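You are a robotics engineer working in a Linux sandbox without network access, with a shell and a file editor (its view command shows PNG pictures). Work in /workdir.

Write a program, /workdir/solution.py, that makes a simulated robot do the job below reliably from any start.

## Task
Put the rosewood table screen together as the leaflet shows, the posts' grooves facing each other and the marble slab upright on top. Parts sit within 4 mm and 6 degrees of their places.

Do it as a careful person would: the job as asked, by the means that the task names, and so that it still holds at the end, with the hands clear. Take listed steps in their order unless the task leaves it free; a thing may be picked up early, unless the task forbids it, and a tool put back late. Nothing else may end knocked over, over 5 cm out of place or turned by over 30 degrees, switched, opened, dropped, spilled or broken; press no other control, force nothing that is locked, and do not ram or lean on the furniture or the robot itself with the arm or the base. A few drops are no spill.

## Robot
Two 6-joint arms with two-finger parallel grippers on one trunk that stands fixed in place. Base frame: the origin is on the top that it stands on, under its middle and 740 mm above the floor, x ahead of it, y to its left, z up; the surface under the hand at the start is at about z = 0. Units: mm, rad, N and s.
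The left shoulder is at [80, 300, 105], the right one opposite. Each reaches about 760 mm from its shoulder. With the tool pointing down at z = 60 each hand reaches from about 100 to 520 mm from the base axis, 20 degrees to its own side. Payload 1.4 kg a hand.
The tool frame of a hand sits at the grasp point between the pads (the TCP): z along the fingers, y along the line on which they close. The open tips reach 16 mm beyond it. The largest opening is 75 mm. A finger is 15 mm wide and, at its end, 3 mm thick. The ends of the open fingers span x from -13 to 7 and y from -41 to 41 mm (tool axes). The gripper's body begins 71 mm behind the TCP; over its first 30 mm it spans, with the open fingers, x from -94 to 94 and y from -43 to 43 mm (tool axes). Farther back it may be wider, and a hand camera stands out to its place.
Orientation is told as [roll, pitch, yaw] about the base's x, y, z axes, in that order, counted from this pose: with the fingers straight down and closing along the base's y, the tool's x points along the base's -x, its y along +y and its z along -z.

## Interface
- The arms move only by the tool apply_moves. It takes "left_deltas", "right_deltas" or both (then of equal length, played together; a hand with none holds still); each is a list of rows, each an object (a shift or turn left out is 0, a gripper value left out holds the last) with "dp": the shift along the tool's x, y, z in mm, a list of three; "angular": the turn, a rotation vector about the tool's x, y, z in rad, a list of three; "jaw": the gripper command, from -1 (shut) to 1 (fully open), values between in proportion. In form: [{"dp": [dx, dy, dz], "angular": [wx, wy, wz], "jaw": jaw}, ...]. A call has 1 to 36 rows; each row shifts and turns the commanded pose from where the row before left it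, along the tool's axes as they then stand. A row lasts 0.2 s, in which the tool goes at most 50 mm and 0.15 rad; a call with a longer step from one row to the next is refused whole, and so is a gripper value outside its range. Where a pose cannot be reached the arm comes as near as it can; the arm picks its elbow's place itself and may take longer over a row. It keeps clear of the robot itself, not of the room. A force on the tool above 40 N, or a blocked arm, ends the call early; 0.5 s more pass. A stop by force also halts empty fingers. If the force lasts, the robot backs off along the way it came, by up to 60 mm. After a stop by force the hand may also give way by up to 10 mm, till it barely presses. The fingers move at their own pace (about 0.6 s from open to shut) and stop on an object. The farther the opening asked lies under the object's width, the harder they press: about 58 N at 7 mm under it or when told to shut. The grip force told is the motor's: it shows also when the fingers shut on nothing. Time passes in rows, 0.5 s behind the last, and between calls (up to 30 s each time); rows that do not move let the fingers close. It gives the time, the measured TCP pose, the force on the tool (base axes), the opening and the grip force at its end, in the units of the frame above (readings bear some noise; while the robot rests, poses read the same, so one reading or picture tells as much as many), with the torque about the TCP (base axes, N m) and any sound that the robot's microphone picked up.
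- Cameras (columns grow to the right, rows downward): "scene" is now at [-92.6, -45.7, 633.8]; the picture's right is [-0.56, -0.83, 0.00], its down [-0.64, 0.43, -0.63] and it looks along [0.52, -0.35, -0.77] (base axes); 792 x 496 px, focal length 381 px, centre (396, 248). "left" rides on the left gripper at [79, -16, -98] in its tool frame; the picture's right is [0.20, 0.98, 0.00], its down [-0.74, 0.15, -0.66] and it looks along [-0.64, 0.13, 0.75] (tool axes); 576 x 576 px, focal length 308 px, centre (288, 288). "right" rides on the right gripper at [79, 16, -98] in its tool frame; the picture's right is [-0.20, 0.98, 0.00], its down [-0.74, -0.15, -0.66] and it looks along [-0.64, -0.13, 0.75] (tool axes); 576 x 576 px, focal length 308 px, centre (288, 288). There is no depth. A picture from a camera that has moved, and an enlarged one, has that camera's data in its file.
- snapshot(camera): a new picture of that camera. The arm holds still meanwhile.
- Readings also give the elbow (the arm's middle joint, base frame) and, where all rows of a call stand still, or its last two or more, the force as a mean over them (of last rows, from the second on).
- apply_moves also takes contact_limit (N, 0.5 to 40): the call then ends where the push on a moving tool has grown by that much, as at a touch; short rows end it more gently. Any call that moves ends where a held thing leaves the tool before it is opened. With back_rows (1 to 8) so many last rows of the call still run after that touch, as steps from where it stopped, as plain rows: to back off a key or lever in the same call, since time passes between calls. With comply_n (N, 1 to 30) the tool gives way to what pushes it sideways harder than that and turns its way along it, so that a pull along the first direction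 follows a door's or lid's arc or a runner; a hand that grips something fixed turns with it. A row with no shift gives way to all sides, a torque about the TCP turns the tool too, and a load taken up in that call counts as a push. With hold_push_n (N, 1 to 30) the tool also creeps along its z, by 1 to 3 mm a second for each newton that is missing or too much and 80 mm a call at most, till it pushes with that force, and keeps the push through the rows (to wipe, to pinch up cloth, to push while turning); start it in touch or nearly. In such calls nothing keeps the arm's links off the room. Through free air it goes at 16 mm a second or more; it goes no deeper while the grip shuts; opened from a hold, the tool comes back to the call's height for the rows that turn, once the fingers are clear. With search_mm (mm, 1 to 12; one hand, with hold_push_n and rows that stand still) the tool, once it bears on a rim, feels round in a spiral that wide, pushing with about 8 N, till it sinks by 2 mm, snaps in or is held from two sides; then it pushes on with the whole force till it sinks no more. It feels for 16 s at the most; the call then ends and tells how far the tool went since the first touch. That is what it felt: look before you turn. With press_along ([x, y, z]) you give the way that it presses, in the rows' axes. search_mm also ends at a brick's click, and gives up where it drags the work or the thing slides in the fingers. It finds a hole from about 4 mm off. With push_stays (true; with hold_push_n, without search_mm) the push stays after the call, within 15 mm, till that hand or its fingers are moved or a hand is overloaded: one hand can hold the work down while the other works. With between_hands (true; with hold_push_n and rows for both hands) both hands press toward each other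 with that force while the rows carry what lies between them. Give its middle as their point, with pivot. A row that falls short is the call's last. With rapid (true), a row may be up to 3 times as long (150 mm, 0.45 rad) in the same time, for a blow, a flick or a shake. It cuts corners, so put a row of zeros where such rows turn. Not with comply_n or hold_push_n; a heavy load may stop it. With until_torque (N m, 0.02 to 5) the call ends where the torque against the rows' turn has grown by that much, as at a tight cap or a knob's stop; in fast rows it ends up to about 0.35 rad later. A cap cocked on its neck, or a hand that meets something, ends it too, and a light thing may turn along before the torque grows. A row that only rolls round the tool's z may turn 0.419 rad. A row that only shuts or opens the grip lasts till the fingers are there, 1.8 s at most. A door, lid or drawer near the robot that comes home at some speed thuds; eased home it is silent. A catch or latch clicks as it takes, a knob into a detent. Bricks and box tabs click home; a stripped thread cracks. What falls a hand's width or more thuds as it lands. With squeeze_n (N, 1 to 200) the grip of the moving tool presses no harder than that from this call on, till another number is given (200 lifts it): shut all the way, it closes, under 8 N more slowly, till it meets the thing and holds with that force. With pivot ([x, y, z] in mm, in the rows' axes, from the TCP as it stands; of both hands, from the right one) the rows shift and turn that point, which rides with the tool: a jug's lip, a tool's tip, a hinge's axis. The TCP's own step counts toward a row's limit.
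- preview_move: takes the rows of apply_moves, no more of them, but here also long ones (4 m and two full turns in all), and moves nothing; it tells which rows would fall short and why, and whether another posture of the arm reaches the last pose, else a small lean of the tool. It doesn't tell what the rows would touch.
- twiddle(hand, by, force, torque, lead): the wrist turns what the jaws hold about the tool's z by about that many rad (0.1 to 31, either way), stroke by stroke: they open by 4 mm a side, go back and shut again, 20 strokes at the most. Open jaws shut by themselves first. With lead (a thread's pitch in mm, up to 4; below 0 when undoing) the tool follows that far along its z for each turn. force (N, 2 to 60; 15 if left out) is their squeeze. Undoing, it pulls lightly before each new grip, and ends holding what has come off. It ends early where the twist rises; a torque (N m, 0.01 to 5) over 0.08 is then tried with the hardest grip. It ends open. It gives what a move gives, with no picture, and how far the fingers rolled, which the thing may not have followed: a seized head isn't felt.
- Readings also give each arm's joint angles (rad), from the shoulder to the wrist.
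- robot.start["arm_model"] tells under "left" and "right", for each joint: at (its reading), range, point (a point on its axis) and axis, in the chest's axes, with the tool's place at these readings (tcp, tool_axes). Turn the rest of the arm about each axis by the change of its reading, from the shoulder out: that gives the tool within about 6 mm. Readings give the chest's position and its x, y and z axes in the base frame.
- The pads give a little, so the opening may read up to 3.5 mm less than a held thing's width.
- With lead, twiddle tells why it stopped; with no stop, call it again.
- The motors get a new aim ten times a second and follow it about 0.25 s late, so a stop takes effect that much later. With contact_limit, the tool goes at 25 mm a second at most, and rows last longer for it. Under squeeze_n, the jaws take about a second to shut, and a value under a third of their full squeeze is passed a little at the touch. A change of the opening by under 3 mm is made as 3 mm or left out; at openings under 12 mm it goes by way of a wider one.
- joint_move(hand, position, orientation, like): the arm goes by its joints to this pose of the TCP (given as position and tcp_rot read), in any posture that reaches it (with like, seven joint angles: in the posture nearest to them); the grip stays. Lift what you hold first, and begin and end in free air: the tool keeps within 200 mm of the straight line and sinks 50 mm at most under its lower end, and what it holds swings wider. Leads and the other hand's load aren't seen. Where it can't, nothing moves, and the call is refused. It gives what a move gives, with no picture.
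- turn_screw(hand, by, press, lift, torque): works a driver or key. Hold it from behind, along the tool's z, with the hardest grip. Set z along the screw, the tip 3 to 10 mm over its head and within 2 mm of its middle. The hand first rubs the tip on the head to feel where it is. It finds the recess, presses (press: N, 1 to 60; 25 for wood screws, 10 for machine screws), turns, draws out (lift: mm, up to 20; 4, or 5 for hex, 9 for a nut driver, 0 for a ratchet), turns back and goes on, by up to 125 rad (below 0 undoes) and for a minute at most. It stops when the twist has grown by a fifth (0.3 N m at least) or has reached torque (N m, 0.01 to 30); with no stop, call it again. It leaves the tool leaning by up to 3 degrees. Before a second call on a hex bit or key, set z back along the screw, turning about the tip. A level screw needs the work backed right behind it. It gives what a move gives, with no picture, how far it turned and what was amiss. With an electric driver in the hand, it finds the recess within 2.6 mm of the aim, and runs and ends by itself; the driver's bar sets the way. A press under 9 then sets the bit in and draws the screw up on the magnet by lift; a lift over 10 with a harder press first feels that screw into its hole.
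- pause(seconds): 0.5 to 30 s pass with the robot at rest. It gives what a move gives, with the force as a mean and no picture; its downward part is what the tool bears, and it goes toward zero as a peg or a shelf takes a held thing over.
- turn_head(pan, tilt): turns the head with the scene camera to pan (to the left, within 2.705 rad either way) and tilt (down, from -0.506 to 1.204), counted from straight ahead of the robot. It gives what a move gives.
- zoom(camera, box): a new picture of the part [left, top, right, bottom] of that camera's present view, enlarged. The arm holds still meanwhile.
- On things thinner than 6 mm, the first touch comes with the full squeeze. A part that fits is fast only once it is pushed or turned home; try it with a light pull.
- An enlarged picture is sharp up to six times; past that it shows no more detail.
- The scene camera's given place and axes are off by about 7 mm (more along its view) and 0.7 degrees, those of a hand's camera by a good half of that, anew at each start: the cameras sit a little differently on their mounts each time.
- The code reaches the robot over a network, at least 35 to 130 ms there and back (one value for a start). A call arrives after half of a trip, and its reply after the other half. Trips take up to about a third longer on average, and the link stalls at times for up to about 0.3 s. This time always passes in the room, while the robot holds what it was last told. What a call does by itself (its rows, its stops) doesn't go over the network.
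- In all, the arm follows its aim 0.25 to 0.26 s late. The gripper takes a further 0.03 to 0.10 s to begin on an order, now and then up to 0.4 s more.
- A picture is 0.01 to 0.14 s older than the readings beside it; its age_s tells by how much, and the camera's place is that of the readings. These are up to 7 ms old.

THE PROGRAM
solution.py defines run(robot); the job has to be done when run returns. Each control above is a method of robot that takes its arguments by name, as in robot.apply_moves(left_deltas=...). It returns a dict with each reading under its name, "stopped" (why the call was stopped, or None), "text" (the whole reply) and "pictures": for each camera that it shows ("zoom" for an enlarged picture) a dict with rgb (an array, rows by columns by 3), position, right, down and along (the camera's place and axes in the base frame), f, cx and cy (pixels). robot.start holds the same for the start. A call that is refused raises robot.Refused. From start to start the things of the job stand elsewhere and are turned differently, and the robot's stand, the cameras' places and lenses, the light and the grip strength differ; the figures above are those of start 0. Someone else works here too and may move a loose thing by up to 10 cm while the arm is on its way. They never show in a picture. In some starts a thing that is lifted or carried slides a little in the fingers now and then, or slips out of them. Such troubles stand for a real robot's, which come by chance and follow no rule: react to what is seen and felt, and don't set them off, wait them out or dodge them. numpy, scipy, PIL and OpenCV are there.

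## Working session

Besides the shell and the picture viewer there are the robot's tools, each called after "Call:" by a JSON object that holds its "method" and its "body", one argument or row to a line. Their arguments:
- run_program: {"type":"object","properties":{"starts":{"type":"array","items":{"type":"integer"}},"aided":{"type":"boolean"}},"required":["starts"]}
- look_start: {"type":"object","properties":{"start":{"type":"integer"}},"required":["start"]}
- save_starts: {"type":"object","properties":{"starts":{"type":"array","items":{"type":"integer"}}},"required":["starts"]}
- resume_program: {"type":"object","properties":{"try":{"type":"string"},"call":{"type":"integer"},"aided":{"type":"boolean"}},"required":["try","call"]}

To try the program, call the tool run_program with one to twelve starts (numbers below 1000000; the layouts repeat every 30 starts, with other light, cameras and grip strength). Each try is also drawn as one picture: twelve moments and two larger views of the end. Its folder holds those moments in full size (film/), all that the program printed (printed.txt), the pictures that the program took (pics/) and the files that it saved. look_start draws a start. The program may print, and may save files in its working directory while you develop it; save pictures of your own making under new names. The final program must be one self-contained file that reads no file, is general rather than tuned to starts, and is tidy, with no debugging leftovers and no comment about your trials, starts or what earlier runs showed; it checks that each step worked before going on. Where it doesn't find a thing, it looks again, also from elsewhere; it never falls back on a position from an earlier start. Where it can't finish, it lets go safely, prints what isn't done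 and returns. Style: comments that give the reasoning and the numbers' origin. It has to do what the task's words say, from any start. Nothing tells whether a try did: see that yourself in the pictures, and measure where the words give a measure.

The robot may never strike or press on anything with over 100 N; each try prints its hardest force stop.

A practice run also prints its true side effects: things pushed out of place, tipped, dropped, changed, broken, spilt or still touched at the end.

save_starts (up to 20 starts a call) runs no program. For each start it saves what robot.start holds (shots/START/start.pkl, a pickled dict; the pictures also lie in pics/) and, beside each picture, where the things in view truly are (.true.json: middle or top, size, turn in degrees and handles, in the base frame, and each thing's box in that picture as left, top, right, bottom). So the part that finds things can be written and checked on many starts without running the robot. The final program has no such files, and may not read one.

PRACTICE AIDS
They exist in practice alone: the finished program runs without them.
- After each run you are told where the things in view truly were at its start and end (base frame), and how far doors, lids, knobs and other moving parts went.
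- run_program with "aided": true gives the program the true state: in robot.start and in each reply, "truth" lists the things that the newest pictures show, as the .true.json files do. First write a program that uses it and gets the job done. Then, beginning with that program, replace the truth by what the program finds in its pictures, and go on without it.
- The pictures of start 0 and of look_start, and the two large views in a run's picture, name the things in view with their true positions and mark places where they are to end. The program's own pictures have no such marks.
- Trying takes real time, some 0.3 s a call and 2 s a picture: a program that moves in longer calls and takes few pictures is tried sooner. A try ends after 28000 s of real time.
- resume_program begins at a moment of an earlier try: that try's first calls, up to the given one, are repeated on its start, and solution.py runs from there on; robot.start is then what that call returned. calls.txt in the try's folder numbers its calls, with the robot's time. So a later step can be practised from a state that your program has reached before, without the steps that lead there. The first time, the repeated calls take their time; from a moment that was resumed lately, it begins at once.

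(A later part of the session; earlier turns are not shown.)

```bash
cd /workdir; cat src/a_geometry.py src/b_parts.py src/c_body.py
```

```text
"""Put the rosewood table screen together.

The leaflet's order is: stand, two posts, four brackets, panel, cross rail, marble slab.  Every
joint has about 0.5 mm of play and a chamfer of about 1.5 mm, while the arms' readings are off by
up to 20 mm.  So the program
  - fits edge models of the parts to pictures, and feeds the fits to one Kalman filter that holds
    the poses of the parts together with the errors of the arms and cameras;
  - plans each step (arm, grasp, way) against a relief of the table, and shifts or turns the stand
    where the wrists could not reach a seat otherwise;
  - lets each part down by position alone: the arms are so soft that an aim a few millimetres
    below a touch presses with a few newtons;
  - looks at each result, and plans the next step from what it sees.

Units are mm, rad and N.  A pose is a 4 x 4 matrix; a twist is three shifts and a rotation vector.
"""
import contextlib
import functools
import itertools
from collections import namedtuple

import cv2
import numpy as np
from scipy.sparse.csgraph import dijkstra
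from scipy.spatial import ConvexHull
from scipy.spatial.transform import Rotation

DEG = np.pi / 180
X, Y, Z = 0, 1, 2
UP = np.array([0.0, 0, 1])


class Trouble(Exception):
    """A step has gone wrong; what to do next has to be planned afresh."""


# ---------------------------------------------------------------------------------------------
# Rigid motions
# ---------------------------------------------------------------------------------------------

def shift(x=0.0, y=0.0, z=0.0):
    """Pose of a pure shift; arrays give an array of poses."""
    place = np.stack(np.broadcast_arrays(x, y, z), -1)
    pose = np.tile(np.eye(4), place.shape[:-1] + (1, 1))
    pose[..., :3, 3] = place
    return pose


def turn(axis, angle):
    """Pose of a pure turn about a coordinate axis; an array gives an array of poses."""
    pose = np.tile(np.eye(4), np.shape(angle) + (1, 1))
    i, j = (axis + 1) % 3, (axis + 2) % 3
    pose[..., i, i] = pose[..., j, j] = np.cos(angle)
    pose[..., j, i] = np.sin(angle)
    pose[..., i, j] = -np.sin(angle)
    return pose


def make_pose(rotation, place=(0, 0, 0)):
    pose = np.eye(4)
    pose[:3, :3], pose[:3, 3] = rotation, place
    return pose


def twist(motion):
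    return make_pose(cv2.Rodrigues(np.array(motion[3:], float))[0], motion[:3])


def untwist(pose):
    return np.r_[pose[:3, 3], Rotation.from_matrix(pose[:3, :3]).as_rotvec()]


def inverse(pose):
    return make_pose(pose[:3, :3].T, -pose[:3, :3].T @ pose[:3, 3])


def apply(pose, points):
    """The points moved by a pose, or by each of an array of poses."""
    return points @ np.swapaxes(pose[..., :3, :3], -1, -2) + pose[..., None, :3, 3]


def adjoint(pose):
    """Matrix that carries a twist from the pose's own frame to its parent's."""
    rotation = pose[:3, :3]
    return np.block([[rotation, np.cross(pose[:3, 3], rotation.T).T], [np.zeros((3, 3)), rotation]])


def gap(a, b):
    """Distance and angle between two poses."""
    motion = untwist(inverse(a) @ b)
    return np.linalg.norm(motion[:3]), np.linalg.norm(motion[3:])


def straight(a, b, step, angle=0.1):
    """Poses on the straight way from a to b, without a, at most a step and an angle apart."""
    motion = untwist(inverse(a) @ b)
    count = int(max(np.linalg.norm(motion[:3]) / step, np.linalg.norm(motion[3:]) / angle)) + 1
    return np.array([a @ twist(motion * k / count) for k in range(1, count + 1)])


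def unit(vectors):
    return vectors / (np.linalg.norm(vectors, axis=-1, keepdims=True) + 1e-12)


# ---------------------------------------------------------------------------------------------
# Shapes: unions of convex solids, each given by its corners
# ---------------------------------------------------------------------------------------------

def box(xs, ys, zs):
    return np.array(list(itertools.product(xs, ys, zs)), float)


def prism(outline, axis, ends):
    return np.array([np.insert(np.array(p, float), axis, end) for end in ends for p in outline])


def rod(centre, radius, axis, ends):
    """Eight-sided stand-in for a cylinder."""
    angles = (np.arange(8) + 0.5) * np.pi / 4
    return prism(centre + radius * np.c_[np.cos(angles), np.sin(angles)], axis, ends)


def chamfered(half_x, half_y, zs, below=(0, 0), above=(0, 0)):
    """Upright bar whose ends are chamfered by (width, height)."""
    levels = {(zs[0], below[0]), (zs[0] + below[1], 0), (zs[1] - above[1], 0), (zs[1], above[0])}
    return np.vstack([box((cut - half_x, half_x - cut), (cut - half_y, half_y - cut), [z])
                      for z, cut in sorted(levels)])


def both(solids, axis):
    """The solids and their mirror images."""
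    return solids + [solid * (1 - 2 * np.eye(3)[axis]) for solid in solids]


def faces_of(solids):
    """Outward face planes, an array of solids by faces by 4, filled up with repeats."""
    found = []
    for solid in solids:
        planes = ConvexHull(solid).equations
        same = np.abs(planes[:, None] - planes).max(2) < 1e-5
        found.append(planes[~np.tril(same, -1).any(1)])
    most = max(map(len, found))
    return np.array([planes[np.arange(most) % len(planes)] for planes in found])


class Body:
    """Solids with their faces, and a skin of points about a step apart for clearance checks."""

    def __init__(self, solids, step):
        self.solids, self.faces = solids, faces_of(solids)
        self.corners = np.vstack(solids)
        self.centre = (self.corners.min(0) + self.corners.max(0)) / 2
        self.radius = np.linalg.norm(self.corners - self.centre, axis=1).max()
        points = []
        for solid in solids:
            for a, b, c in solid[ConvexHull(solid).simplices]:
                n = int(2 * max(np.linalg.norm(side) for side in (a - b, b - c, c - a)) / step) + 1
                i, j = np.tril_indices(n + 1)
                points.append(a + np.outer(i, b - a) / n + np.outer(j, c - b) / n)
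        points = np.vstack(points)
        thinned = points[np.unique(points // step, axis=0, return_index=True)[1]]
        self.skin = np.vstack([self.corners, thinned])

    def holds(self, points, grow=0.0):
        return ((self.faces[..., :3] @ points.T + self.faces[..., 3:]).max(1) < grow).any(0)

    def hides(self, eye, points, grow=0.0, beyond=1.0):
        """Whether it meets the lines of sight to the points, lengthened `beyond` times."""
        hidden = np.zeros(len(points), bool)
        near = np.linalg.norm(np.cross(unit(points - eye), self.centre - eye), axis=1)
        near = near < self.radius + 2 * grow
        if near.any():
            rate = self.faces[..., :3] @ (points[near] - eye).T
            rate[np.abs(rate) < 1e-9] = 1e-9
            cross = (grow - self.faces[..., :3] @ eye - self.faces[..., 3])[..., None] / rate
            enters = np.where(rate < 0, cross, 0).max(1)
            leaves = np.where(rate > 0, cross, beyond).min(1)
            hidden[near] = (np.maximum(enters, 0) < np.minimum(leaves, beyond)).any(0)
        return hidden


class Shape(Body):
    """A thing's body, with sample points along the edges that a camera can see.

    `holes` add the rims of mortises.  Edges of the solids numbered in `rounded` show only where
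    they are the outline.
    """

    def __init__(self, solids, colour, holes=(), rounded=(), step=2.0):
        super().__init__(solids, 3 * step)
        self.colour = colour
        samples = []
        for number, solid in enumerate([*solids, *holes]):
            planes = faces_of([solid])[0]
            on = np.abs(solid @ planes[:, :3].T + planes[:, 3]) < 1e-5
            for i, j in itertools.combinations(range(len(solid)), 2):
                length = np.linalg.norm(solid[j] - solid[i])
                if (on[i] & on[j]).sum() >= 2 and length > 2.4:
                    way = (solid[j] - solid[i]) / length
                    count = max(1, round((length - 1.5) / step))
                    for along in 0.75 + (np.arange(count) + 0.5) / count * (length - 1.5):
                        samples.append([*(solid[i] + along * way), *way, count, number in rounded])
        samples = np.array(samples)
        # Where solids join flush there is no edge: half of a small circle round it is material.
        points, ways = samples[:, :3], samples[:, 3:6]
        across = unit(np.cross(ways, [0.31, 0.57, 0.76]))
        circle = np.vstack([points + 0.1 * (np.cos(a) * across + np.sin(a) * np.cross(ways, across))
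                            for a in np.arange(36) * 10 * DEG])
        material = self.holds(circle) & ~Body(holes, 10).holds(circle) if holes else self.holds(circle)
        filled = material.reshape(36, -1).mean(0)
        samples = samples[(np.abs(filled - 0.5) > 0.06) & (filled > 0.05) & (filled < 0.9)]
        self.points, self.ways = samples[:, :3], samples[:, 3:6]
        self.siblings, self.rounded = samples[:, 6], samples[:, 7] > 0

    def seen_from(self, eye):
        """Which samples show from the eye, and for those on the outline the side (1, -1) of the air."""
        sight = unit(self.points - eye)
        across = np.cross(sight, self.ways)
        shown = (np.linalg.norm(across, axis=1) > 0.3) & ~self.hides(eye, self.points - 0.5 * sight)
        air = np.zeros(len(shown))
        points, across = self.points[shown], 0.3 * unit(across[shown])
        air[shown] = 1.0 * self.hides(eye, points - across, beyond=3) - self.hides(eye, points + across, beyond=3)
        # A face seen at under 8 degrees mirrors what is behind it, and its far edge is lost.
        shown[shown] = ~self.hides(eye, points - air[shown, None] * across / 0.3 - 7 * sight[shown])
        return shown & ((air != 0) | ~self.rounded), air


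# ---------------------------------------------------------------------------------------------
# The kit.  All sizes were measured in enlarged pictures of the parts, to about 0.2 mm.
# ---------------------------------------------------------------------------------------------

FOOT_TOP = 27.6        # height of the stand's feet and beam
POST_X = 78.0          # centre mortises, from the middle of the stand
BRACKET_Y = 29.0       # outer mortises, from the middle of a foot
POST_LENGTH = 125.0    # above the shoulder
TENON_X = 73.5         # ends of panel, rail and slab, from their middle
GROOVE_X = 74.0        # floors of the grooves, from the middle of the stand
PANEL_HEIGHT = 38.4
RAIL_HEIGHT = 16.0
SLAB_HEIGHT = 165.0
HOLDER_TOP = 20.8
SLOT_DEPTH = 14.8
LEAFLET_TOP = (135.0, 265.0)    # its upper edge, behind and above the lower one


def stand_shape():
    """x along the beam, origin on the table."""
    width = (64.1, 92.0)
    end = prism([(47.8, 0), (63.3, 0), (63.3, 9), (60.9, 16.7), (47.8, 24)], X, width)
    foot = [box(width, (-47.8, 47.8), (3.9, FOOT_TOP))]
    foot += both([end, box(width, (34.5, 47.8), (0, 3.9))], Y)
    beam = box((-64.1, 64.1), (-8.8, 8.8), (14, FOOT_TOP))
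    mortises = [box((-6.25, 6.25), (-6.25, 6.25), (9, FOOT_TOP)) + [POST_X, 0, 0]]
    mortises += both([box((-4.25, 4.25), (-9.25, 9.25), (13, FOOT_TOP)) + [POST_X, BRACKET_Y, 0]], Y)
    return Shape(both(foot, X) + [beam], 'rosewood', holes=both(mortises, X))


def post_shape():
    """Upright, groove toward +x, origin at the shoulder above the square tenon."""
    length = (0, POST_LENGTH)
    return Shape([box((-9, 4), (-10, 10), length), *both([box((4, 9), (4.5, 10), length)], Y),
                  chamfered(6, 6, (-18, 0), below=(1.5, 2))], 'rosewood')


def bracket_shape():
    """Upright, straight edge toward +x, origin at the shoulder above the tenon."""
    carved = [(-16.5, 0), (-17.5, 7), (-13.5, 14.5), (-5.8, 20.5), (-5.5, 31), (-2, 40), (6, 45),
              (7, 55), (11.5, 62), (17.9, 62.7)]
    slices = [prism([low, high, (18, high[1]), (18, low[1])], Y, (-4, 4))
              for low, high in zip(carved, carved[1:])]
    return Shape(slices + [chamfered(9, 4, (-14, 0), below=(1.3, 2))], 'boxwood')


def panel_shape():
    """x along it, origin under its middle (as for the rail and the slab)."""
    return Shape([chamfered(TENON_X, 4, (0, PANEL_HEIGHT), (1.3, 2.5), (1.3, 2.5))], 'boxwood')


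def rail_shape():
    section = [(y * side, z) for side in (-1, 1) for y, z in ((7.8, 0), (9, 1.2), (9, 14.8), (7.8, 16))]
    return Shape([prism(section, X, (-68.2, 68.2)),
                  chamfered(TENON_X, 4, (0, RAIL_HEIGHT), (1.3, 2), (1.3, 2))], 'rosewood', rounded=[0])


def slab_shape():
    return Shape([box((-67.8, 67.8), (-7, 7), (0, SLAB_HEIGHT)),
                  chamfered(TENON_X, 4, (0, 70), below=(1.3, 2.5))], 'rosewood')


def holder_shape():
    """x from the brackets toward the slab, origin on the table under the panel."""
    return Shape([box((-71.7, 64.6), (-86, 86), (0, HOLDER_TOP))], 'boxwood')


def leaflet_shape():
    """An easel, y away from the reader, origin under the middle of its front edge."""
    ridge = [np.multiply(LEAFLET_TOP, k / 6) for k in range(7)] + [(193, 0)]
    slices = [np.unique(prism([a, b, (b[0], 0), (a[0], 0)], X, (-210, 210)), axis=0)
              for a, b in zip(ridge, ridge[1:])]
    return Shape(slices, 'paper', step=8.0)


SHAPES = {'stand': stand_shape(), 'post': post_shape(), 'bracket': bracket_shape(),
          'panel': panel_shape(), 'rail': rail_shape(), 'slab': slab_shape(),
          'holder': holder_shape(), 'leaflet': leaflet_shape()}


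def kind_of(name):
    """Things and seats of one kind are told apart by a number: 'post1', 'post2'."""
    return name.rstrip('0123456789')


def shape_of(name):
    return SHAPES[kind_of(name)]


# How things rest on the table, with the middle of their footprint over the origin.
# The first is how a thing is delivered or set down; the others, lying along x, come only of a fall.
RESTS = {'post': [shift(53.5, 0, 9 + roll % 2) @ turn(Y, -90 * DEG) @ turn(Z, roll * 90 * DEG) for roll in range(4)],
         'bracket': [shift(z=14), *(shift(24, 0, 4) @ turn(Y, -90 * DEG) @ turn(Z, np.array([90, -90]) * DEG))],
         **{kind: [np.eye(4)] for kind in ('stand', 'rail', 'holder', 'leaflet')}}

# Where the parts stand in the holder as it is delivered.
SLOTS = {**{f'bracket{n + 1}': shift(-48, y, HOLDER_TOP) for n, y in enumerate((-60, -20, 20, 60))},
         'panel': shift(0, 0, 6) @ turn(Z, 90 * DEG), 'slab': shift(46.4, 0, 6) @ turn(Z, 90 * DEG)}

# Where they belong on the stand: grooves and straight edges face inward.
SEATS = {'post1': shift(POST_X, 0, FOOT_TOP) @ turn(Z, np.pi), 'post2': shift(-POST_X, 0, FOOT_TOP),
         **{f'bracket{n + 1}': shift(x * POST_X, y * BRACKET_Y, FOOT_TOP) @ turn(Z, -y * 90 * DEG)
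            for n, (x, y) in enumerate(((1, 1), (-1, 1), (1, -1), (-1, -1)))},
         'panel': shift(z=FOOT_TOP), 'rail': shift(z=FOOT_TOP + PANEL_HEIGHT),
         'slab': shift(z=FOOT_TOP + PANEL_HEIGHT + RAIL_HEIGHT)}
PLACES = {'holder': SLOTS, 'stand': SEATS}
BARS = ('panel', 'rail', 'slab')    # these slide down the posts' grooves
ORDER = ('post', 'bracket', *BARS)

# How far a part travels from the mouth of its mortise or grooves down to its seat.
TRAVEL = {'post': 18.0, 'bracket': 14.0, 'panel': POST_LENGTH, 'rail': POST_LENGTH - PANEL_HEIGHT,
          'slab': POST_LENGTH - PANEL_HEIGHT - RAIL_HEIGHT}

# In N, from how far the arm sags under them.
WEIGHTS = {'stand': 2.5, 'post': 0.4, 'bracket': 0.1, 'panel': 0.4, 'rail': 0.4, 'slab': 3.0}

# Turns that leave a part as it was.
HALF_TURN = turn(Z, np.pi)
BOTH_WAYS = np.array([np.eye(4), HALF_TURN])
SYMMETRIES = {'post': BOTH_WAYS[:1], 'bracket': BOTH_WAYS[:1], 'panel': BOTH_WAYS, 'rail': BOTH_WAYS, 'slab': BOTH_WAYS}


# ---------------------------------------------------------------------------------------------
# The robot's body.  Link lengths and joint ranges are those of robot.start["arm_model"]; the
# angles here are counted as yaw, shoulder, elbow, wrist pitch, wrist side and roll.
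# ---------------------------------------------------------------------------------------------

SIDES = ('right', 'left')
WIDEST = 75.0
JOINT_LOW = np.array([-2.58, -1.536, 0.035, -1.536, -1.536, -2.059])
JOINT_HIGH = np.array([2.58, 2.059, 3.054, 1.536, 1.536, 2.059])
JOINT_AXES = (Z, Y, Y, Y, X, Z)
SHOULDER, UPPER_ARM, FOREARM, WRIST_DROP = (20.0, 105.0), 264.0, (245.0, 60.0), 74.0
WRIST_TO_TCP = np.array([44.0, 0, 166.25])
PARKED = np.array([0, -0.35, 1.4, 1.4, 0, 0])    # drawn in, with the hand 300 mm up
FINGERS_DOWN = turn(Y, np.pi)    # the tool's orientation at roll, pitch and yaw 0


class Linkage:
    """An arm's kinematics, given where its base stands and what its joint readings are off by.

    Joint readings `q` and poses may also be arrays of them.
    """

    def __init__(self, side, base, offsets=0.0):
        self.side, self.base, self.offsets = side, base, offsets

    def links(self, q):
        """Poses of turret, upper arm, forearm, the three wrist links and the tool."""
        q = q + self.offsets
        turret = self.base @ turn(Z, q[..., 0])
        upper = turret @ shift(SHOULDER[0], 0, SHOULDER[1]) @ turn(Y, q[..., 1])
        fore = upper @ shift(z=UPPER_ARM) @ turn(Y, q[..., 2] - np.pi / 2)
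        pitch = fore @ shift(FOREARM[0], 0, FOREARM[1]) @ turn(Y, q[..., 3] - np.pi / 2)
        sway = pitch @ shift(z=-WRIST_DROP) @ turn(X, q[..., 4])
        roll = sway @ turn(Z, q[..., 5])
        return turret, upper, fore, pitch, sway, roll, roll @ FINGERS_DOWN @ shift(*WRIST_TO_TCP)

    def tool(self, q):
        return self.links(q)[-1]

    def joints(self, pose):
        """Joint readings for a pose of the tool; NaN where it is too near or too far."""
        pose = inverse(self.base) @ pose
        rotation = pose[..., :3, :3]
        x, y, z = np.moveaxis(pose[..., :3, 3] - rotation @ WRIST_TO_TCP, -1, 0)
        yaw = np.arctan2(y, x)
        cos, sin = np.cos(yaw)[..., None], np.sin(yaw)[..., None]
        outward = cos * rotation[..., 0, :] + sin * rotation[..., 1, :]
        sideways = cos * rotation[..., 1, :] - sin * rotation[..., 0, :]
        sway = np.arcsin(np.clip(sideways[..., 2], -1, 1))
        pitch = np.arctan2(-outward[..., 2], -rotation[..., 2, 2])
        roll = np.arctan2(-sideways[..., 0], sideways[..., 1])
        out = np.hypot(x, y) - SHOULDER[0] + WRIST_DROP * np.sin(pitch)
        up = z - SHOULDER[1] + WRIST_DROP * np.cos(pitch)
        fore, span = np.hypot(*FOREARM), np.hypot(out, up)
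        # Nearly stretched, or with the wrist close to the turret's axis, the arm is hard to steer.
        span = np.where((span < 0.985 * (UPPER_ARM + fore)) & (np.hypot(x, y) > 110), span, np.nan)
        at_shoulder = np.clip((UPPER_ARM ** 2 + span ** 2 - fore ** 2) / (2 * UPPER_ARM * span), -1, 1)
        at_elbow = np.clip((UPPER_ARM ** 2 + fore ** 2 - span ** 2) / (2 * UPPER_ARM * fore), -1, 1)
        shoulder = np.arctan2(out, up) - np.arccos(at_shoulder)
        elbow = np.pi - np.arccos(at_elbow) + np.arctan2(FOREARM[1], FOREARM[0])
        return np.stack([yaw, shoulder, elbow, pitch + np.pi - shoulder - elbow, sway, roll], -1) - self.offsets

    def between(self, start, goal, step, angle=0.12):
        """Joints from start (left out) to goal, so close that the tool keeps to step and angle."""
        tools = self.tool(np.linspace(start, goal, 11))
        gaps = np.array([gap(a, b) for a, b in zip(tools, tools[1:])])
        return np.linspace(start, goal, int(10 * (gaps / [step, angle]).max()) + 2)[1:]

    def guarded(self, q, margin):
        """For each row of q, whether the hand comes within the margin of where the robot holds it back.

        The robot keeps it off its own body, going by the readings.  The sizes are fitted to some
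        300 poses at which preview_move begins to refuse, and are good to about 5 mm.
        """
        nominal = NOMINAL[self.side]
        near = (q[:, 2] > 2.1) | (q[:, 0] * np.sign(nominal.base[1, 3]) < -1.0)    # folded, or turned inward
        links = nominal.links(q[near])
        hand = apply(links[-1], hand_skin(self.side, 40)[::7])
        x, y, z = np.moveaxis((hand - links[1][:, None, :3, 3]) @ links[1][:, :3, :3], 2, 0)
        gaps = [(np.hypot(x, z) - 42, np.abs(y) - 38), (np.hypot(x, y) - 38, np.abs(z - 115) - 115)]    # upper arm
        x, y, z = np.moveaxis(hand - nominal.base[:3, 3], 2, 0)
        gaps += [(np.maximum(x - 40, np.abs(y) - 100), z - 57), (np.hypot(x, y) - 45, z - 75)]    # turret
        x, y, z = np.moveaxis(hand, 2, 0)
        gaps += [(np.hypot(x, y) - 54, z - 52), (np.hypot(x, y) - 36, z - 100)]    # trunk
        near[near] = np.any([(np.maximum(*pair) < margin).any(1) for pair in gaps], 0)
        return near

    def bodies(self, q, opening):
        """The moving bodies with their poses in the base frame."""
        links = self.links(q)
        return ([(body, links[-1] @ pose) for body, pose in hand_bodies(self.side, opening)]
                + [(body, links[link]) for link, body in LINKS.items()])


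NOMINAL = {'right': Linkage('right', shift(60, -300)), 'left': Linkage('left', shift(60, 300))}


def slack(q):
    """Angle to the nearest end of a joint's range; negative where the pose is out of reach."""
    return np.nan_to_num(np.minimum(q - JOINT_LOW, JOINT_HIGH - q).min(-1), nan=-1.0)


def leaning(azimuth, tilt, roll=0):
    """Tool whose fingers point down and, by the tilt, toward the azimuth (all in degrees).

    With roll 0 the camera is on the side opposite the azimuth: the low side, if tilt > 0.
    """
    return turn(Z, azimuth * DEG) @ turn(Y, -tilt * DEG) @ FINGERS_DOWN @ turn(Z, roll * DEG)


def finger_body(sign):
    """A finger in the tool frame, shut; from sections (z, x of the sloping back edge, thickness)."""
    pieces = (((17, -13, 3), (-10, -40, 9), (-28, -58, 16)),
              ((-28, -58, 16), (-44, -80, 32), (-50, -95, 33), (-60, -95, 33)))
    return Body([np.vstack([box((back, 6), (0, sign * thick), [z]) for z, back, thick in sections])
                 for sections in pieces], 5)


def camera_body(y):
    stalk = np.vstack([box([-20], (-4, 4), (-121, -111)), box([84], (y - 5, y + 5), (-109, -99))])
    return Body([stalk, rod((85, -105), 14.5, Y, (y - 12, y + 12))], 6)


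# Outlines of the hand and the links, measured in pictures and rounded outward.
FINGERS = {sign: finger_body(sign) for sign in (1, -1)}
PALM = Body([box((-95, 6), (-43, 43), (-75, -55)), box((-95, -70), (-14, 14), (-100, -75)),
             rod((-44, 0), 32, Z, (-190, -75))], 8)
CAMERAS = {'right': camera_body(17.5), 'left': camera_body(-17.5)}
TURRET = Body([rod((0, 0), 50, Z, (0, 140)), box((-32, 42), (-102, 102), (0, 8))], 30)
TRUNK = Body([rod((-5, 0), 58, Z, (0, 40)), rod((-15, 0), 45, Z, (0, 300))], 30)
LINKS = {1: Body([rod((0, 0), 38, Z, (-30, 230)), rod((0, UPPER_ARM), 44, Y, (-48, 48))], 25),
         2: Body([np.vstack([box((-25, 40), (-45, 45), (0, 80)), box([110], (-40, 40), (30, 90))]),
                  rod((0, FOREARM[1]), 34, X, (110, 280))], 25),
         3: Body([box((-38, 38), (-40, 40), (-74, 36)), rod((0, -WRIST_DROP), 37, X, (-40, 88))], 20)}


def hand_bodies(side, opening):
    """The bodies of a hand with their poses in the tool frame."""
    return ([(finger, shift(y=sign * opening / 2)) for sign, finger in FINGERS.items()]
            + [(PALM, np.eye(4)), (CAMERAS[side], np.eye(4))])


@functools.lru_cache(None)
def hand_skin(side, opening):
    return np.vstack([apply(pose, body.skin) for body, pose in hand_bodies(side, opening)])
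```

```bash
cd /workdir; cat src/d_belief.py src/e_vision.py
```

```text
# ---------------------------------------------------------------------------------------------
# What is believed: where things are, and how the robot's readings err
# ---------------------------------------------------------------------------------------------

# A joint's true angle is its reading plus these terms.  Each row gives the spread, in degrees,
# for the six joints; the sizes come from fitting the terms to many views of a thing at rest.
JOINT_TERMS = DEG * np.array([
    [0.6, 0.6, 0.8, 2.2, 1.8, 1.8],           # a fixed offset
    [0.0, 0.05, 0.08, 0.3, 0.3, 0.3],         # bending, per N m of the weight's torque
    [0.0, 0.15, 0.0, 0.15, 0.15, 0.1],        # play, taken up on the side of that torque
    [0.07, 0.05, 0.05, 0.07, 0.07, 0.15],     # play, taken up by the last motion
    [0.1, 0.1, 0.15, 0.25, 0.2, 0.15],        # per rad away from the working posture
    [0.1, 0.07, 0.09, 0.15, 0.12, 0.15]])     # the rest, which holds only near one posture
USUAL_BENDING = DEG * np.array([0, 0.04, 0.14, 0.45, 0, 0])
WORKING_POSTURE = np.array([0, 0.3, 1.6, 0.8, 0, 0])
REST_RANGE = 0.6       # rad of joint motion over which that rest is forgotten
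# Rough weights in N: (link, weight, place in the link's frame).
LINK_WEIGHTS = ((1, 13.7, (0, 0, 132)), (2, 9.8, (122, 0, 30)), (3, 4.4, (0, 0, -74)),
                (4, 3.9, (0, 0, -30)), (6, 5.9, (-39, 0, -81)))
NO_LOAD = (0.0, (0, 0, 0))    # weight of a held thing, and its place in the tool frame


def spread(shifts, degrees):
    """Covariance of a twist from standard deviations along and about the axes."""
    return np.diag(np.r_[np.ones(3) * shifts, np.ones(3) * degrees * DEG] ** 2)


def on_table(name, pose, millimetres, degrees):
    """Covariance, in its own frame, of a thing that can only shift and turn on the table."""
    into = adjoint(make_pose(pose[:3, :3].T, shape_of(name).centre))
    return into @ spread([millimetres, millimetres, 0.1], np.array([0.05, 0.05, degrees])) @ into.T


class Belief:
    """An error-state Kalman filter over a tree of frames.

    Cameras and things are nodes with a pose relative to a parent: the base (None), a hand, the
    head, the holder or the stand.  A hand's pose follows from its arm's base, the joint readings
    and the error terms above.  One fit of a thing in a picture corrects everything on the way between the two.
    """

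    def __init__(self):
        self.cov = np.zeros((0, 0))
        self.slots, self.parent, self.local = {}, {}, {}
        self.terms, self.joints, self.lag, self.opening, self.load = {}, {}, {}, {}, {}
        for side in SIDES:
            self.reset(side, np.diag(JOINT_TERMS.ravel() ** 2))
            self.terms[side] = np.zeros(JOINT_TERMS.shape)
            self.terms[side][1] = USUAL_BENDING
            self.lag[side], self.load[side] = np.zeros(6), NO_LOAD
            # An arm's base was found up to 17 mm and 1 degree from where the readings have it.
            self.put(f'{side} base', None, NOMINAL[side].base, spread([12, 12, 5], np.array([0.4, 0.8, 0.2])))

    def reset(self, name, cov):
        """Forget how the name's error was tied to the others, and give it this covariance."""
        if name not in self.slots:
            self.slots[name] = slice(len(self.cov), len(self.cov) + len(cov))
            self.cov = np.pad(self.cov, (0, len(cov)))
        slot = self.slots[name]
        self.cov[slot], self.cov[:, slot] = 0, 0
        self.cov[slot, slot] = cov

    def put(self, name, parent, pose, cov):
        self.parent[name], self.local[name] = parent, pose
        self.reset(name, cov)

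    def hand_over(self, name, side, grasp):
        """Tie a thing to the hand that has gripped it: the pads centre it and square it up."""
        pose, rates = self.relative(side, name)
        free, slot = np.diag([1, 0, 1, 0, 1, 0]), self.slots[name]
        self.parent[name], self.local[name] = side, twist(free @ untwist(pose @ grasp)) @ inverse(grasp)
        rates = adjoint(grasp) @ free @ adjoint(pose) @ rates
        self.cov[slot] = rates @ self.cov
        self.cov[:, slot] = self.cov @ rates.T
        self.loosen(name, adjoint(grasp) @ spread(0.4, np.array([1.0, 0.6, 1.0])) @ adjoint(grasp).T)

    def drop(self, name):
        for member in self.family(name):
            del self.parent[member], self.local[member]

    def loosen(self, name, cov):
        self.cov[self.slots[name], self.slots[name]] += cov

    def things(self):
        return [name for name in self.parent if kind_of(name) in SHAPES]

    def family(self, name):
        return [name] + [other for other in self.things() if self.parent[other] == name]

    def scene(self):
        """Poses in the base frame of all things that are not in a hand."""
        return {name: self.pose(name) for name in self.things() if self.parent[name] not in SIDES}

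    def read_arm(self, side, joints, aimed, opening):
        """Take in new readings of an arm, and the joint angles that it was aimed at."""
        moved = np.linalg.norm(joints - self.joints.get(side, joints))
        keep = np.exp(-moved / REST_RANGE)
        rest = slice(self.slots[side].stop - 6, self.slots[side].stop)
        self.terms[side][-1] *= keep
        self.cov[rest] *= keep
        self.cov[:, rest] *= keep
        self.cov[rest, rest] += (1 - keep ** 2) * np.diag(JOINT_TERMS[-1] ** 2)
        self.joints[side], self.opening[side] = joints, opening
        self.lag[side] = np.tanh(np.nan_to_num(aimed - joints) / 0.004)

    def torques(self, side, q):
        """N m with which the weights turn each joint at these readings."""
        links, torque = NOMINAL[side].links(q), np.zeros(6)
        for link, weight, place in (*LINK_WEIGHTS, (6, *self.load[side])):
            point = links[link][:3] @ [*place, 1]
            for joint in range(min(link + 1, 6)):
                arm, axis = point - links[joint][:3, 3], links[joint][:3, JOINT_AXES[joint]]
                torque[joint] += weight * (arm[0] * axis[1] - arm[1] * axis[0]) / 1000
        return torque

    def factors(self, side, q):
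        """What each error term is multiplied by at these joint readings."""
        torque = self.torques(side, q)
        return np.array([np.ones(6), torque, np.tanh(torque / 0.04), self.lag[side],
                         q - WORKING_POSTURE, np.ones(6)])

    def linkage(self, side, near=WORKING_POSTURE):
        """The arm's true kinematics near a posture."""
        return Linkage(side, self.local[f'{side} base'], (self.terms[side] * self.factors(side, near)).sum(0))

    def frame(self, name):
        """Pose in the base frame, and its twist there for each error of the state."""
        if name is None:
            return np.eye(4), np.zeros((6, len(self.cov)))
        if name in SIDES:
            q, rates = self.joints[name], self.frame(f'{name} base')[1]
            factors, links = self.factors(name, q), self.linkage(name, q).links(q)
            axes = np.array([adjoint(link)[:, 3 + axis] for link, axis in zip(links, JOINT_AXES)]).T
            rates[:, self.slots[name]] = np.hstack([axes * row for row in factors])
            return links[-1], rates
        pose, rates = self.frame(self.parent[name])
        pose = pose @ self.local[name]
        rates[:, self.slots[name]] = adjoint(pose)
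        return pose, rates

    def pose(self, name):
        if name is None:
            return np.eye(4)
        if name in SIDES:
            return self.linkage(name, self.joints[name]).tool(self.joints[name])
        return self.pose(self.parent[name]) @ self.local[name]

    def relative(self, observer, name):
        """The name's pose as seen from the observer, and its own-frame twist for each error."""
        (near, near_rates), (far, far_rates) = self.frame(observer), self.frame(name)
        return inverse(near) @ far, adjoint(inverse(far)) @ (far_rates - near_rates)

    def doubt(self, observer, name):
        """Covariance of that relative pose."""
        rates = self.relative(observer, name)[1]
        return rates @ self.cov @ rates.T

    def observe(self, observer, name, measured, information):
        """Iterated Kalman update with a measured relative pose and its information matrix."""
        applied = np.zeros(len(self.cov))
        for _ in range(3):
            pose, rates = self.relative(observer, name)
            linked = self.cov @ rates.T
            gain = linked @ np.linalg.solve(np.eye(6) + information @ rates @ linked, information)
            step = gain @ (untwist(inverse(pose) @ measured) + rates @ applied) - applied
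            applied += step
            for node in self.parent:
                self.local[node] = self.local[node] @ twist(step[self.slots[node]])
            for side in SIDES:
                self.terms[side] += step[self.slots[side]].reshape(JOINT_TERMS.shape)
        self.cov -= gain @ linked.T
        self.cov = (self.cov + self.cov.T) / 2

    def bodies(self):
        """Name, body and pose of everything that can stand in a camera's way."""
        found = [(name, shape_of(name), self.pose(name)) for name in self.things()]
        for side in SIDES:
            q = self.joints[side]
            found += [(side, *piece) for piece in self.linkage(side, q).bodies(q, self.opening[side])]
        return found + [('trunk', *piece) for piece in self.fixed_bodies()]

    def fixed_bodies(self):
        return [(TRUNK, np.eye(4))] + [(TURRET, self.local[f'{side} base']) for side in SIDES]


# ---------------------------------------------------------------------------------------------
# Seeing: fitting edge models to pictures, and searching pictures by colour
# ---------------------------------------------------------------------------------------------

Edges = namedtuple('Edges', 'points ways weights siblings air')
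Fit = namedtuple('Fit', 'pose information support shown edges')
MODEL_ERROR = 0.2      # mm by which one edge of a model may be off, all along it
HALO = 0.2             # mm by which blur and rounded corners widen or narrow a whole outline
PIXEL_ERROR = 0.4      # scatter of a single sample of an edge


def camera_pose(picture):
    axes = np.array([picture['right'], picture['down'], picture['along']], float).T
    return make_pose(Rotation.from_matrix(axes).as_matrix(), picture['position'])


class View:
    """One picture, taken by the camera that is this node of the belief.

    A whole picture is mostly grey table and wall; an enlarged one is told what grey looks like.
    """

    def __init__(self, camera, picture, grey=None):
        self.camera, self.rgb = camera, picture['rgb'].astype(np.float32)
        self.grey = np.maximum(np.median(self.rgb[::4, ::4], (0, 1)), 1) if grey is None else grey
        self.focal = picture['f']
        self.middle = np.array([picture['cx'], picture['cy']]) - 0.5    # pixel centres are whole
        self.size = np.array(self.rgb.shape[1::-1])
        red, green, blue = np.moveaxis(self.rgb, 2, 0)
        # Rosewood in glare is as bright as the table, so colour differences count as edges too.
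        channels = np.dstack([(red + green + blue) / 3, 1.2 * (red - green), 0.8 * (green - blue)])
        self.channels = cv2.GaussianBlur(channels, (0, 0), 0.8)

    def project(self, points):
        """Pixels of points given in the camera's frame."""
        return self.middle + self.focal * points[..., :2] / np.maximum(points[..., 2:], 1.0)

    def covers(self, points, border=4):
        pixels = self.project(points)
        return ((pixels > border) & (pixels < self.size - 1 - border)).all(-1) & (points[..., 2] > 20)

    def normals(self, pose, edges):
        """Pixels of the edge samples, the edges' unit normals there, and pixels per mm."""
        points = apply(pose, edges.points)
        pixels = self.project(points)
        along = unit(self.project(apply(pose, edges.points + 0.2 * edges.ways)) - pixels)
        return pixels, along[:, ::-1] * [-1, 1], self.focal / np.maximum(points[:, 2], 1.0)

    def motion(self, pose, points):
        """Sideways motion of the points, in mm as the camera sees it, for each twist of the pose."""
        seen = apply(pose, points)
        across = (np.eye(3)[:2] - (seen[:, :2] / seen[:, 2:])[..., None] * np.eye(3)[2]) @ pose[:3, :3]
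        return np.concatenate([across, np.cross(points[:, None], across)], 2)

    def nearest_edges(self, pixels, normals, reach):
        """The clearest edge within about `reach` pixels along each normal: pixel, clarity 0..1."""
        offsets = np.arange(-np.ceil(2.5 * reach + 1), np.ceil(2.5 * reach + 1) + 0.1, 0.5)
        profile = 0
        for beside in (-2.0, 0.0, 2.0):
            line = (pixels + beside * normals[:, ::-1] * [-1, 1])[:, None]
            line = (line + offsets[:, None] * normals[:, None]).astype(np.float32)
            profile = profile + cv2.remap(self.channels, line, None, cv2.INTER_LINEAR,
                                          borderMode=cv2.BORDER_REPLICATE) / 3
        slope = np.linalg.norm(profile[:, 4:] - profile[:, :-4], axis=2) / 2
        before, at, after, offsets = slope[:, :-2], slope[:, 1:-1], slope[:, 2:], offsets[3:-3]
        peaks = np.where((at > after) & (at >= before), at, 0)
        best = np.arange(len(at)), (np.sqrt(peaks) * np.exp(-0.5 * (offsets / reach) ** 2)).argmax(1)
        bend = np.minimum(before[best] - 2 * at[best] + after[best], -1e-6)
        offset = offsets[best[1]] + np.clip(0.25 * (before[best] - after[best]) / bend, -0.25, 0.25)
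        # A slope of 2.5 grey levels a pixel stands well out of the cameras' grain.
        return pixels + offset[:, None] * normals, peaks[best] ** 2 / (peaks[best] ** 2 + 2.5 ** 2)

    def colour(self, name):
        """How much each pixel looks like a material, from its ratios to the picture's grey."""
        logs = np.log((cv2.GaussianBlur(self.rgb, (0, 0), 0.8) / self.grey + 0.08) / 1.08)
        red, yellow = logs[..., 0] - logs[..., 1], logs[..., :2].mean(2) - logs[..., 2]

        def ramp(value, low, high):
            return np.clip((value - low) / (high - low), 0, 1)

        # The grey table stays within 0.05 of 0; rosewood has red >= 0.1 even in glare and less
        # yellow than red; the pale woods have about twice as much yellow as red.
        if name == 'rosewood':
            return ramp(red, 0.03, 0.11) * ramp(1.3 * red - yellow, -0.08, 0.0)
        if name == 'boxwood':
            return ramp(yellow, 0.12, 0.25) * ramp(yellow - 1.4 * red, 0.0, 0.08)
        return ramp(logs.mean(2) + 2 * np.clip(yellow, 0, 0.15), 0.0, 1.1) * ramp(-yellow, -0.3, -0.2)    # paper


def edge_maps(channels, factor, border):
    """Soft maps of a picture's edges in eight directions, shrunk by a factor and given a border."""
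    small = cv2.resize(channels, None, fx=factor, fy=factor, interpolation=cv2.INTER_AREA)
    small = cv2.GaussianBlur(small, (0, 0), 0.9)
    across, down = cv2.Sobel(small, -1, 1, 0) / 8, cv2.Sobel(small, -1, 0, 1) / 8
    slopes = [np.linalg.norm(across * np.cos(a) + down * np.sin(a), axis=2)
              for a in np.arange(8, dtype=np.float32) * np.float32(np.pi / 8)]
    return [np.pad(np.tanh(np.maximum(slopes[k] - 0.5 * slopes[k - 4], 0) / 3), border) for k in range(8)]


def map_of(normals):
    """Which of the eight maps has the edges with these normals."""
    return np.round(np.arctan2(normals[:, 1], normals[:, 0]) / (np.pi / 8)).astype(int) % 8


def visible_edges(view, members, pose, others):
    """The edge samples that should show, and the share of the model's own that this is.

    `members` are shapes with their poses in one rigid frame, whose pose before the camera is
    `pose`; `others` are bodies with their poses before the camera, and a margin for each.
    """
    parts, total = [], 0
    for shape, place in members:
        shown, air = shape.seen_from(inverse(pose @ place)[:3, 3])
        total += shown.sum()
        seen = apply(pose @ place, shape.points)
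        shown &= view.covers(seen)
        seen -= 0.5 * unit(seen)
        mates = [(body, pose @ at, 0.0) for body, at in members if at is not place]
        for body, at, margin in mates + others:
            back = inverse(at)
            shown[shown] = ~body.hides(back[:3, 3], apply(back, seen[shown]), margin)
        parts.append((apply(place, shape.points[shown]), shape.ways[shown] @ place[:3, :3].T,
                      np.where(air[shown], 1.0, 0.5), shape.siblings[shown], air[shown]))
    edges = Edges(*map(np.concatenate, zip(*parts)))
    return edges, len(edges.points) / max(total, 1)


def likely_poses(view, edges, pose, cov, count=3):
    """Poses, among those that the covariance allows, whose edges lie on edges of the picture.

    Mostly the model is just shifted in the picture, so every shift is tried; the changes of its
    look are covered by random draws.
    """
    edges = Edges(*(field[::len(edges.points) // 130 + 1] for field in edges))
    motion = view.motion(pose, edges.points)
    common = motion.mean(0)
    scale = np.median(view.normals(pose, edges)[2])
    shifts = common @ cov @ common.T + 0.5 * np.eye(2)
    warp = np.sqrt(np.einsum('nik,kl,nil->', motion - common, cov, motion - common) / len(motion))
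    factor = min(1.0, 1.6 / scale, 22 / (scale * np.sqrt(np.trace(shifts))))
    reach = int(2.8 * np.sqrt(shifts.diagonal().max()) * scale * factor) + 1
    maps = edge_maps(view.channels, factor, reach)
    steps = np.arange(-reach, reach + 1) / (scale * factor)
    steps = np.dstack(np.meshgrid(steps, steps))
    unlikely = 0.006 * np.einsum('yxi,ij,yxj->yx', steps, np.linalg.inv(shifts), steps)
    follow = cov @ common.T @ np.linalg.inv(shifts)    # the likeliest twist for a shift
    random = np.random.default_rng(0)
    draws = random.multivariate_normal(np.zeros(6), 1.5 * cov, int(np.clip(10 * warp ** 2, 1, 90)))
    draws[0] = 0
    found = []
    for draw in draws - draws @ (follow @ common).T:
        pixels, normals, _ = view.normals(pose @ twist(draw), edges)
        score = np.zeros(unlikely.shape, np.float32)
        for (x, y), k, weight in zip(((pixels + 0.5) * factor).astype(int), map_of(normals), edges.weights):
            patch = maps[k][y:y + 2 * reach + 1, x:x + 2 * reach + 1]
            if x >= 0 and y >= 0 and patch.shape == score.shape:
                score += patch if weight == 1 else weight * patch
        score = score / edges.weights.sum() - unlikely
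        for _ in range(2):
            y, x = np.unravel_index(score.argmax(), score.shape)
            found.append((score[y, x], motion @ draw + steps[y, x]))
            score[max(y - 2, 0):y + 3, max(x - 2, 0):x + 3] = -1
    chosen = []
    for _, moved in sorted(found, key=lambda item: -item[0]):
        if len(chosen) < count and all(np.linalg.norm(moved - other, axis=1).mean() > 1.5 for other in chosen):
            chosen.append(moved)
    rates = motion.reshape(-1, 6)
    solve = np.linalg.solve(np.eye(6) + cov @ rates.T @ rates / 10, cov @ rates.T / 10)
    return [pose @ twist(solve @ moved.ravel()) for moved in chosen]


def refine(view, edges, pose, expected, cov, reaches):
    """Pull the model onto the nearest edges, which are sought within ever fewer mm.

    The halo is fitted as a seventh unknown, or a thin part's width would pass for its distance.
    """
    prior, halo = np.linalg.inv(np.pad(cov, (0, 1)) + np.diag([0] * 6 + [HALO ** 2])), 0.0
    for reach in reaches:
        pixels, normals, scale = view.normals(pose, edges)
        reach = max(reach * np.median(scale), 0.9)
        targets, clarity = view.nearest_edges(pixels, normals, reach)
        # The samples of one edge share its model error, so together they count as two.
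        variance = (PIXEL_ERROR / scale) ** 2 + MODEL_ERROR ** 2 * np.maximum(edges.siblings / 2, 1)
        for _ in range(3):
            miss = ((targets - view.project(apply(pose, edges.points))) * normals).sum(1) - halo * edges.air * scale
            agree = edges.weights * clarity / (1 + (miss / reach) ** 2) ** 2
            rates = np.c_[np.einsum('ni,nik->nk', normals, view.motion(pose, edges.points)), edges.air]
            weighted = rates.T * (agree / variance)
            information = weighted @ rates
            pull = weighted @ (miss / scale) + prior @ np.r_[untwist(inverse(pose) @ expected), -halo]
            step = np.linalg.solve(information + prior, pull)
            pose, halo = pose @ twist(step[:6]), halo + step[6]
    information -= np.outer(information[6], information[6]) / (information + prior)[6, 6]
    return pose, information[:6, :6], agree.sum() / edges.weights.sum()


def fit_model(view, members, expected, cov, others):
    """Fit the members, as one rigid body, near their expected pose; None if too little shows."""
    cov = cov + spread(0.05, 0.02)
    edges, _ = visible_edges(view, members, expected, others)
    if len(edges.points) < 20:
        return None
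    motion = view.motion(expected, edges.points)
    doubt = np.sqrt(np.einsum('nik,kl,nil->', motion, cov, motion) / len(motion))
    starts = [expected] + (likely_poses(view, edges, expected, cov) if doubt > 0.8 else [])

    def merit(result):
        off = untwist(inverse(expected) @ result[0])
        return result[2] - 0.003 * off @ np.linalg.solve(cov, off)

    pose = max((refine(view, edges, start, expected, cov, (min(doubt, 1.6), 1.0, 0.6))
                for start in starts), key=merit)[0]
    edges, shown = visible_edges(view, members, pose, others)
    if len(edges.points) < 20:
        return None
    return Fit(*refine(view, edges, pose, expected, cov, (0.6, 0.45, 0.4)), shown, edges)


def agreement(view, pose, edges, reach=0.6):
    """How clearly the picture has an edge within about so many mm of each sample, from 0 to 1."""
    pixels, normals, scale = view.normals(pose, edges)
    reach = max(reach * np.median(scale), 0.9)
    targets, clarity = view.nearest_edges(pixels, normals, reach)
    return clarity / (1 + (((targets - pixels) * normals).sum(1) / reach) ** 2) ** 2


def slide_of(view, shape, pose):
    """How far a tall thing has slid down along its long edges, which leaves only its ends to tell."""
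    def evidence(slide):
        slid = pose @ shift(z=-slide)
        edges, _ = visible_edges(view, [(shape, np.eye(4))], slid, [])
        ends = Edges(*(field[np.abs(edges.ways[:, 1]) > 0.9] for field in edges))
        return (agreement(view, slid, ends, 1.2) - 0.3).sum() if len(ends.points) else 0.0

    found = {slide: evidence(slide) for slide in np.arange(0, 24.0)}
    slide = max(found, key=found.get)
    return slide if slide > 1 and found[slide] > max(found[0] + 1.5, 0.8) else 0.0


def outdoes(view, fit, other):
    """Whether a fit explains the picture clearly better than another of the same model.

    Short of a great gain, only the edges that the two put in different places have a say: along
    the line of sight a pose can stray by several millimetres and gain 0.1 on all the rest.
    """
    pixels, normals, scale = view.normals(fit.pose, fit.edges)
    apart = np.abs(((view.normals(other.pose, fit.edges)[0] - pixels) * normals).sum(1)) > 0.8 * scale
    gains = agreement(view, fit.pose, fit.edges) - agreement(view, other.pose, fit.edges) - 0.1
    gain = (fit.edges.weights * gains)[apart].sum()
    return fit.support > other.support + (0.0 if gain > 2.5 else 0.16)


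def probes(kind, rest):
    """Points that have the thing's colour, and pairs of points of which at least one has not."""
    random = np.random.default_rng(0)
    if kind == 'leaflet':
        # The blank margin of its face, and the air beside it.
        face = turn(X, -np.arctan2(*LEAFLET_TOP))
        height = np.hypot(*LEAFLET_TOP)
        rim = [(x, 0, z, 0, 0, sign) for x in np.linspace(-190, 190, 9) for z, sign in ((0, -1), (height, 1))]
        rim += [(210 * sign, 0, z, sign, 0, 0) for z in np.linspace(20, height - 20, 9) for sign in (-1, 1)]
        rim = random.permutation(np.array(rim))
        outside = apply(face, rim[:, :3] + 10 * rim[:, 3:])
        return apply(face, rim[:, :3] - 8 * rim[:, 3:]), outside, outside
    shape = SHAPES[kind]
    corners = apply(rest, shape.corners)
    cloud = random.uniform(corners.min(0) - [12, 12, 0], corners.max(0) + [12, 12, 0], (6000, 3))
    own = apply(inverse(rest), cloud)
    inside = cloud[shape.holds(own, -2.5)][:36]
    skin = apply(rest, shape.skin)
    away = np.linalg.norm(cloud[:1500, None, :2] - skin[::3, :2], axis=2).min(1)
    ring = cloud[:1500][(away > 7) & (away < 11)] * [1, 1, 0]
    # As many at the ends as along the sides, or the table's wooden rim would pass for a post.
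    bearings = np.arctan2(*(ring[:, :2] / np.abs(ring[:, :2]).max(0)).T)
    ring = ring[np.cos(bearings - np.arange(36)[:, None] * 137.5 * DEG).argmax(1)]
    # Seen at a slant the thing covers the table behind it, but not the air above that spot.
    return inside, ring, ring + [0, 0, corners[:, 2].max()]


def silhouettes(view, eye, bodies, grow):
    """Mask of the pixels that these bodies (with poses in the base frame) cover."""
    mask = np.zeros(view.rgb.shape[:2], np.uint8)
    for body, pose in bodies:
        for solid in body.solids:
            seen = apply(inverse(eye) @ pose, solid)
            if (seen[:, 2] > 20).sum() >= 3:
                outline = cv2.convexHull(view.project(seen[seen[:, 2] > 20]).astype(np.int32))
                cv2.fillConvexPoly(mask, outline, 1)
                cv2.polylines(mask, [outline], True, 1, 2 * grow + 1)
    return mask > 0


def colour_match(view, shape, pose, others):
    """How well a thing's colour fills its outline and ends there: 1 at best, 0 by chance.

    The poses of the thing and of the other bodies are in the camera's frame.
    """
    looks, free = view.colour(shape.colour), ~silhouettes(view, np.eye(4), others, 2)
    own, wider = (silhouettes(view, np.eye(4), [(shape, pose)], int(grow * view.focal / pose[2, 3])) for grow in (0, 6))
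    inside, beside = looks[own & free], looks[wider & ~own & free]
    return (inside.sum() + 1) / (inside.size + 1) - beside.sum() / (beside.size + 1)


def ends_show(view, shape, pose, others):
    """Whether both ends of a long thing are in sight, and its colour stops at them.

    Only the ends tell a post from the rail or from the table's wooden rim, and its top from its foot.
    """
    looks, free = view.colour(shape.colour), ~silhouettes(view, np.eye(4), others, 2)
    way = 15 * np.eye(3)[np.ptp(shape.corners, axis=0).argmax()]
    own, *slid = (silhouettes(view, np.eye(4), [(shape, pose @ shift(*k * way))], 1) for k in (0, 1, -1))
    ends = [(free[own & ~back], looks[on & ~own & free]) for on, back in (slid, slid[::-1])]
    return view.covers(apply(pose, shape.corners)).all() and all(
        tip.sum() > 0.5 * tip.size and beyond.sum() <= 0.5 * beyond.size for tip, beyond in ends)


def lookup(view, eye, image, points, default):
    """The image's values at points of the base frame; the default outside the picture."""
    seen = apply(inverse(eye), points)
    x, y = np.moveaxis(np.clip(view.project(seen) + 0.5, 0, view.size - 1).astype(int), -1, 0)
    return np.where(view.covers(seen, 0), image[y, x], default)


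def search(view, eye, covered, kind, rest):
    """Places on the table where the colours fit the thing lying as `rest`: (score, pose), best first.

    Pixels that are `covered` by something known count neither for nor against it.
    """
    unknown = 0.3
    looks = np.where(covered, unknown, view.colour(SHAPES[kind].colour))
    inside, low, high = probes(kind, rest)
    # Cell and angle are such that a probe moves by less than its distance from the outline.
    cell = {'leaflet': 10, 'holder': 6}.get(kind, 4)
    yaws = np.arange(0, 2 * np.pi, 1.4 * cell / SHAPES[kind].radius)
    spots = np.mgrid[-50:680:cell, -690:690:cell, 0:1].reshape(3, -1).T.astype(float)
    anchor = inside[np.linalg.norm(inside[:, :2], axis=1).argmin()] * [1, 1, 0]
    spots = spots[lookup(view, eye, looks, spots + [0, 0, inside[:, 2].min() + 4], 0) > 0.45]
    spots, turns = spots.repeat(len(yaws), 0), np.tile(np.arange(len(yaws)), len(spots))
    turned = [apply(turn(Z, yaws), points - anchor) for points in (inside, low, high)]
    for count, keep in ((4, 30000), (12, 3000), (36, 300)):
        on, near, above = (lookup(view, eye, looks, spots[:, None] + points[turns, :count], unknown)
                           for points in turned)
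        score = on.mean(1) - np.minimum(near, above).mean(1)
        best = np.argsort(-score)[:keep]
        spots, turns, score = spots[best], turns[best], score[best]
    found = []
    for spot, k, value in zip(spots, turns, score):
        pose = shift(*spot) @ turn(Z, yaws[k]) @ shift(*-anchor) @ rest
        centre = pose[:3] @ [*SHAPES[kind].centre, 1]
        if all(np.linalg.norm(centre - other) > 0.35 * SHAPES[kind].radius for _, _, other in found):
            found.append((value, pose, centre))
    return [(value, pose) for value, pose, _ in found]
```

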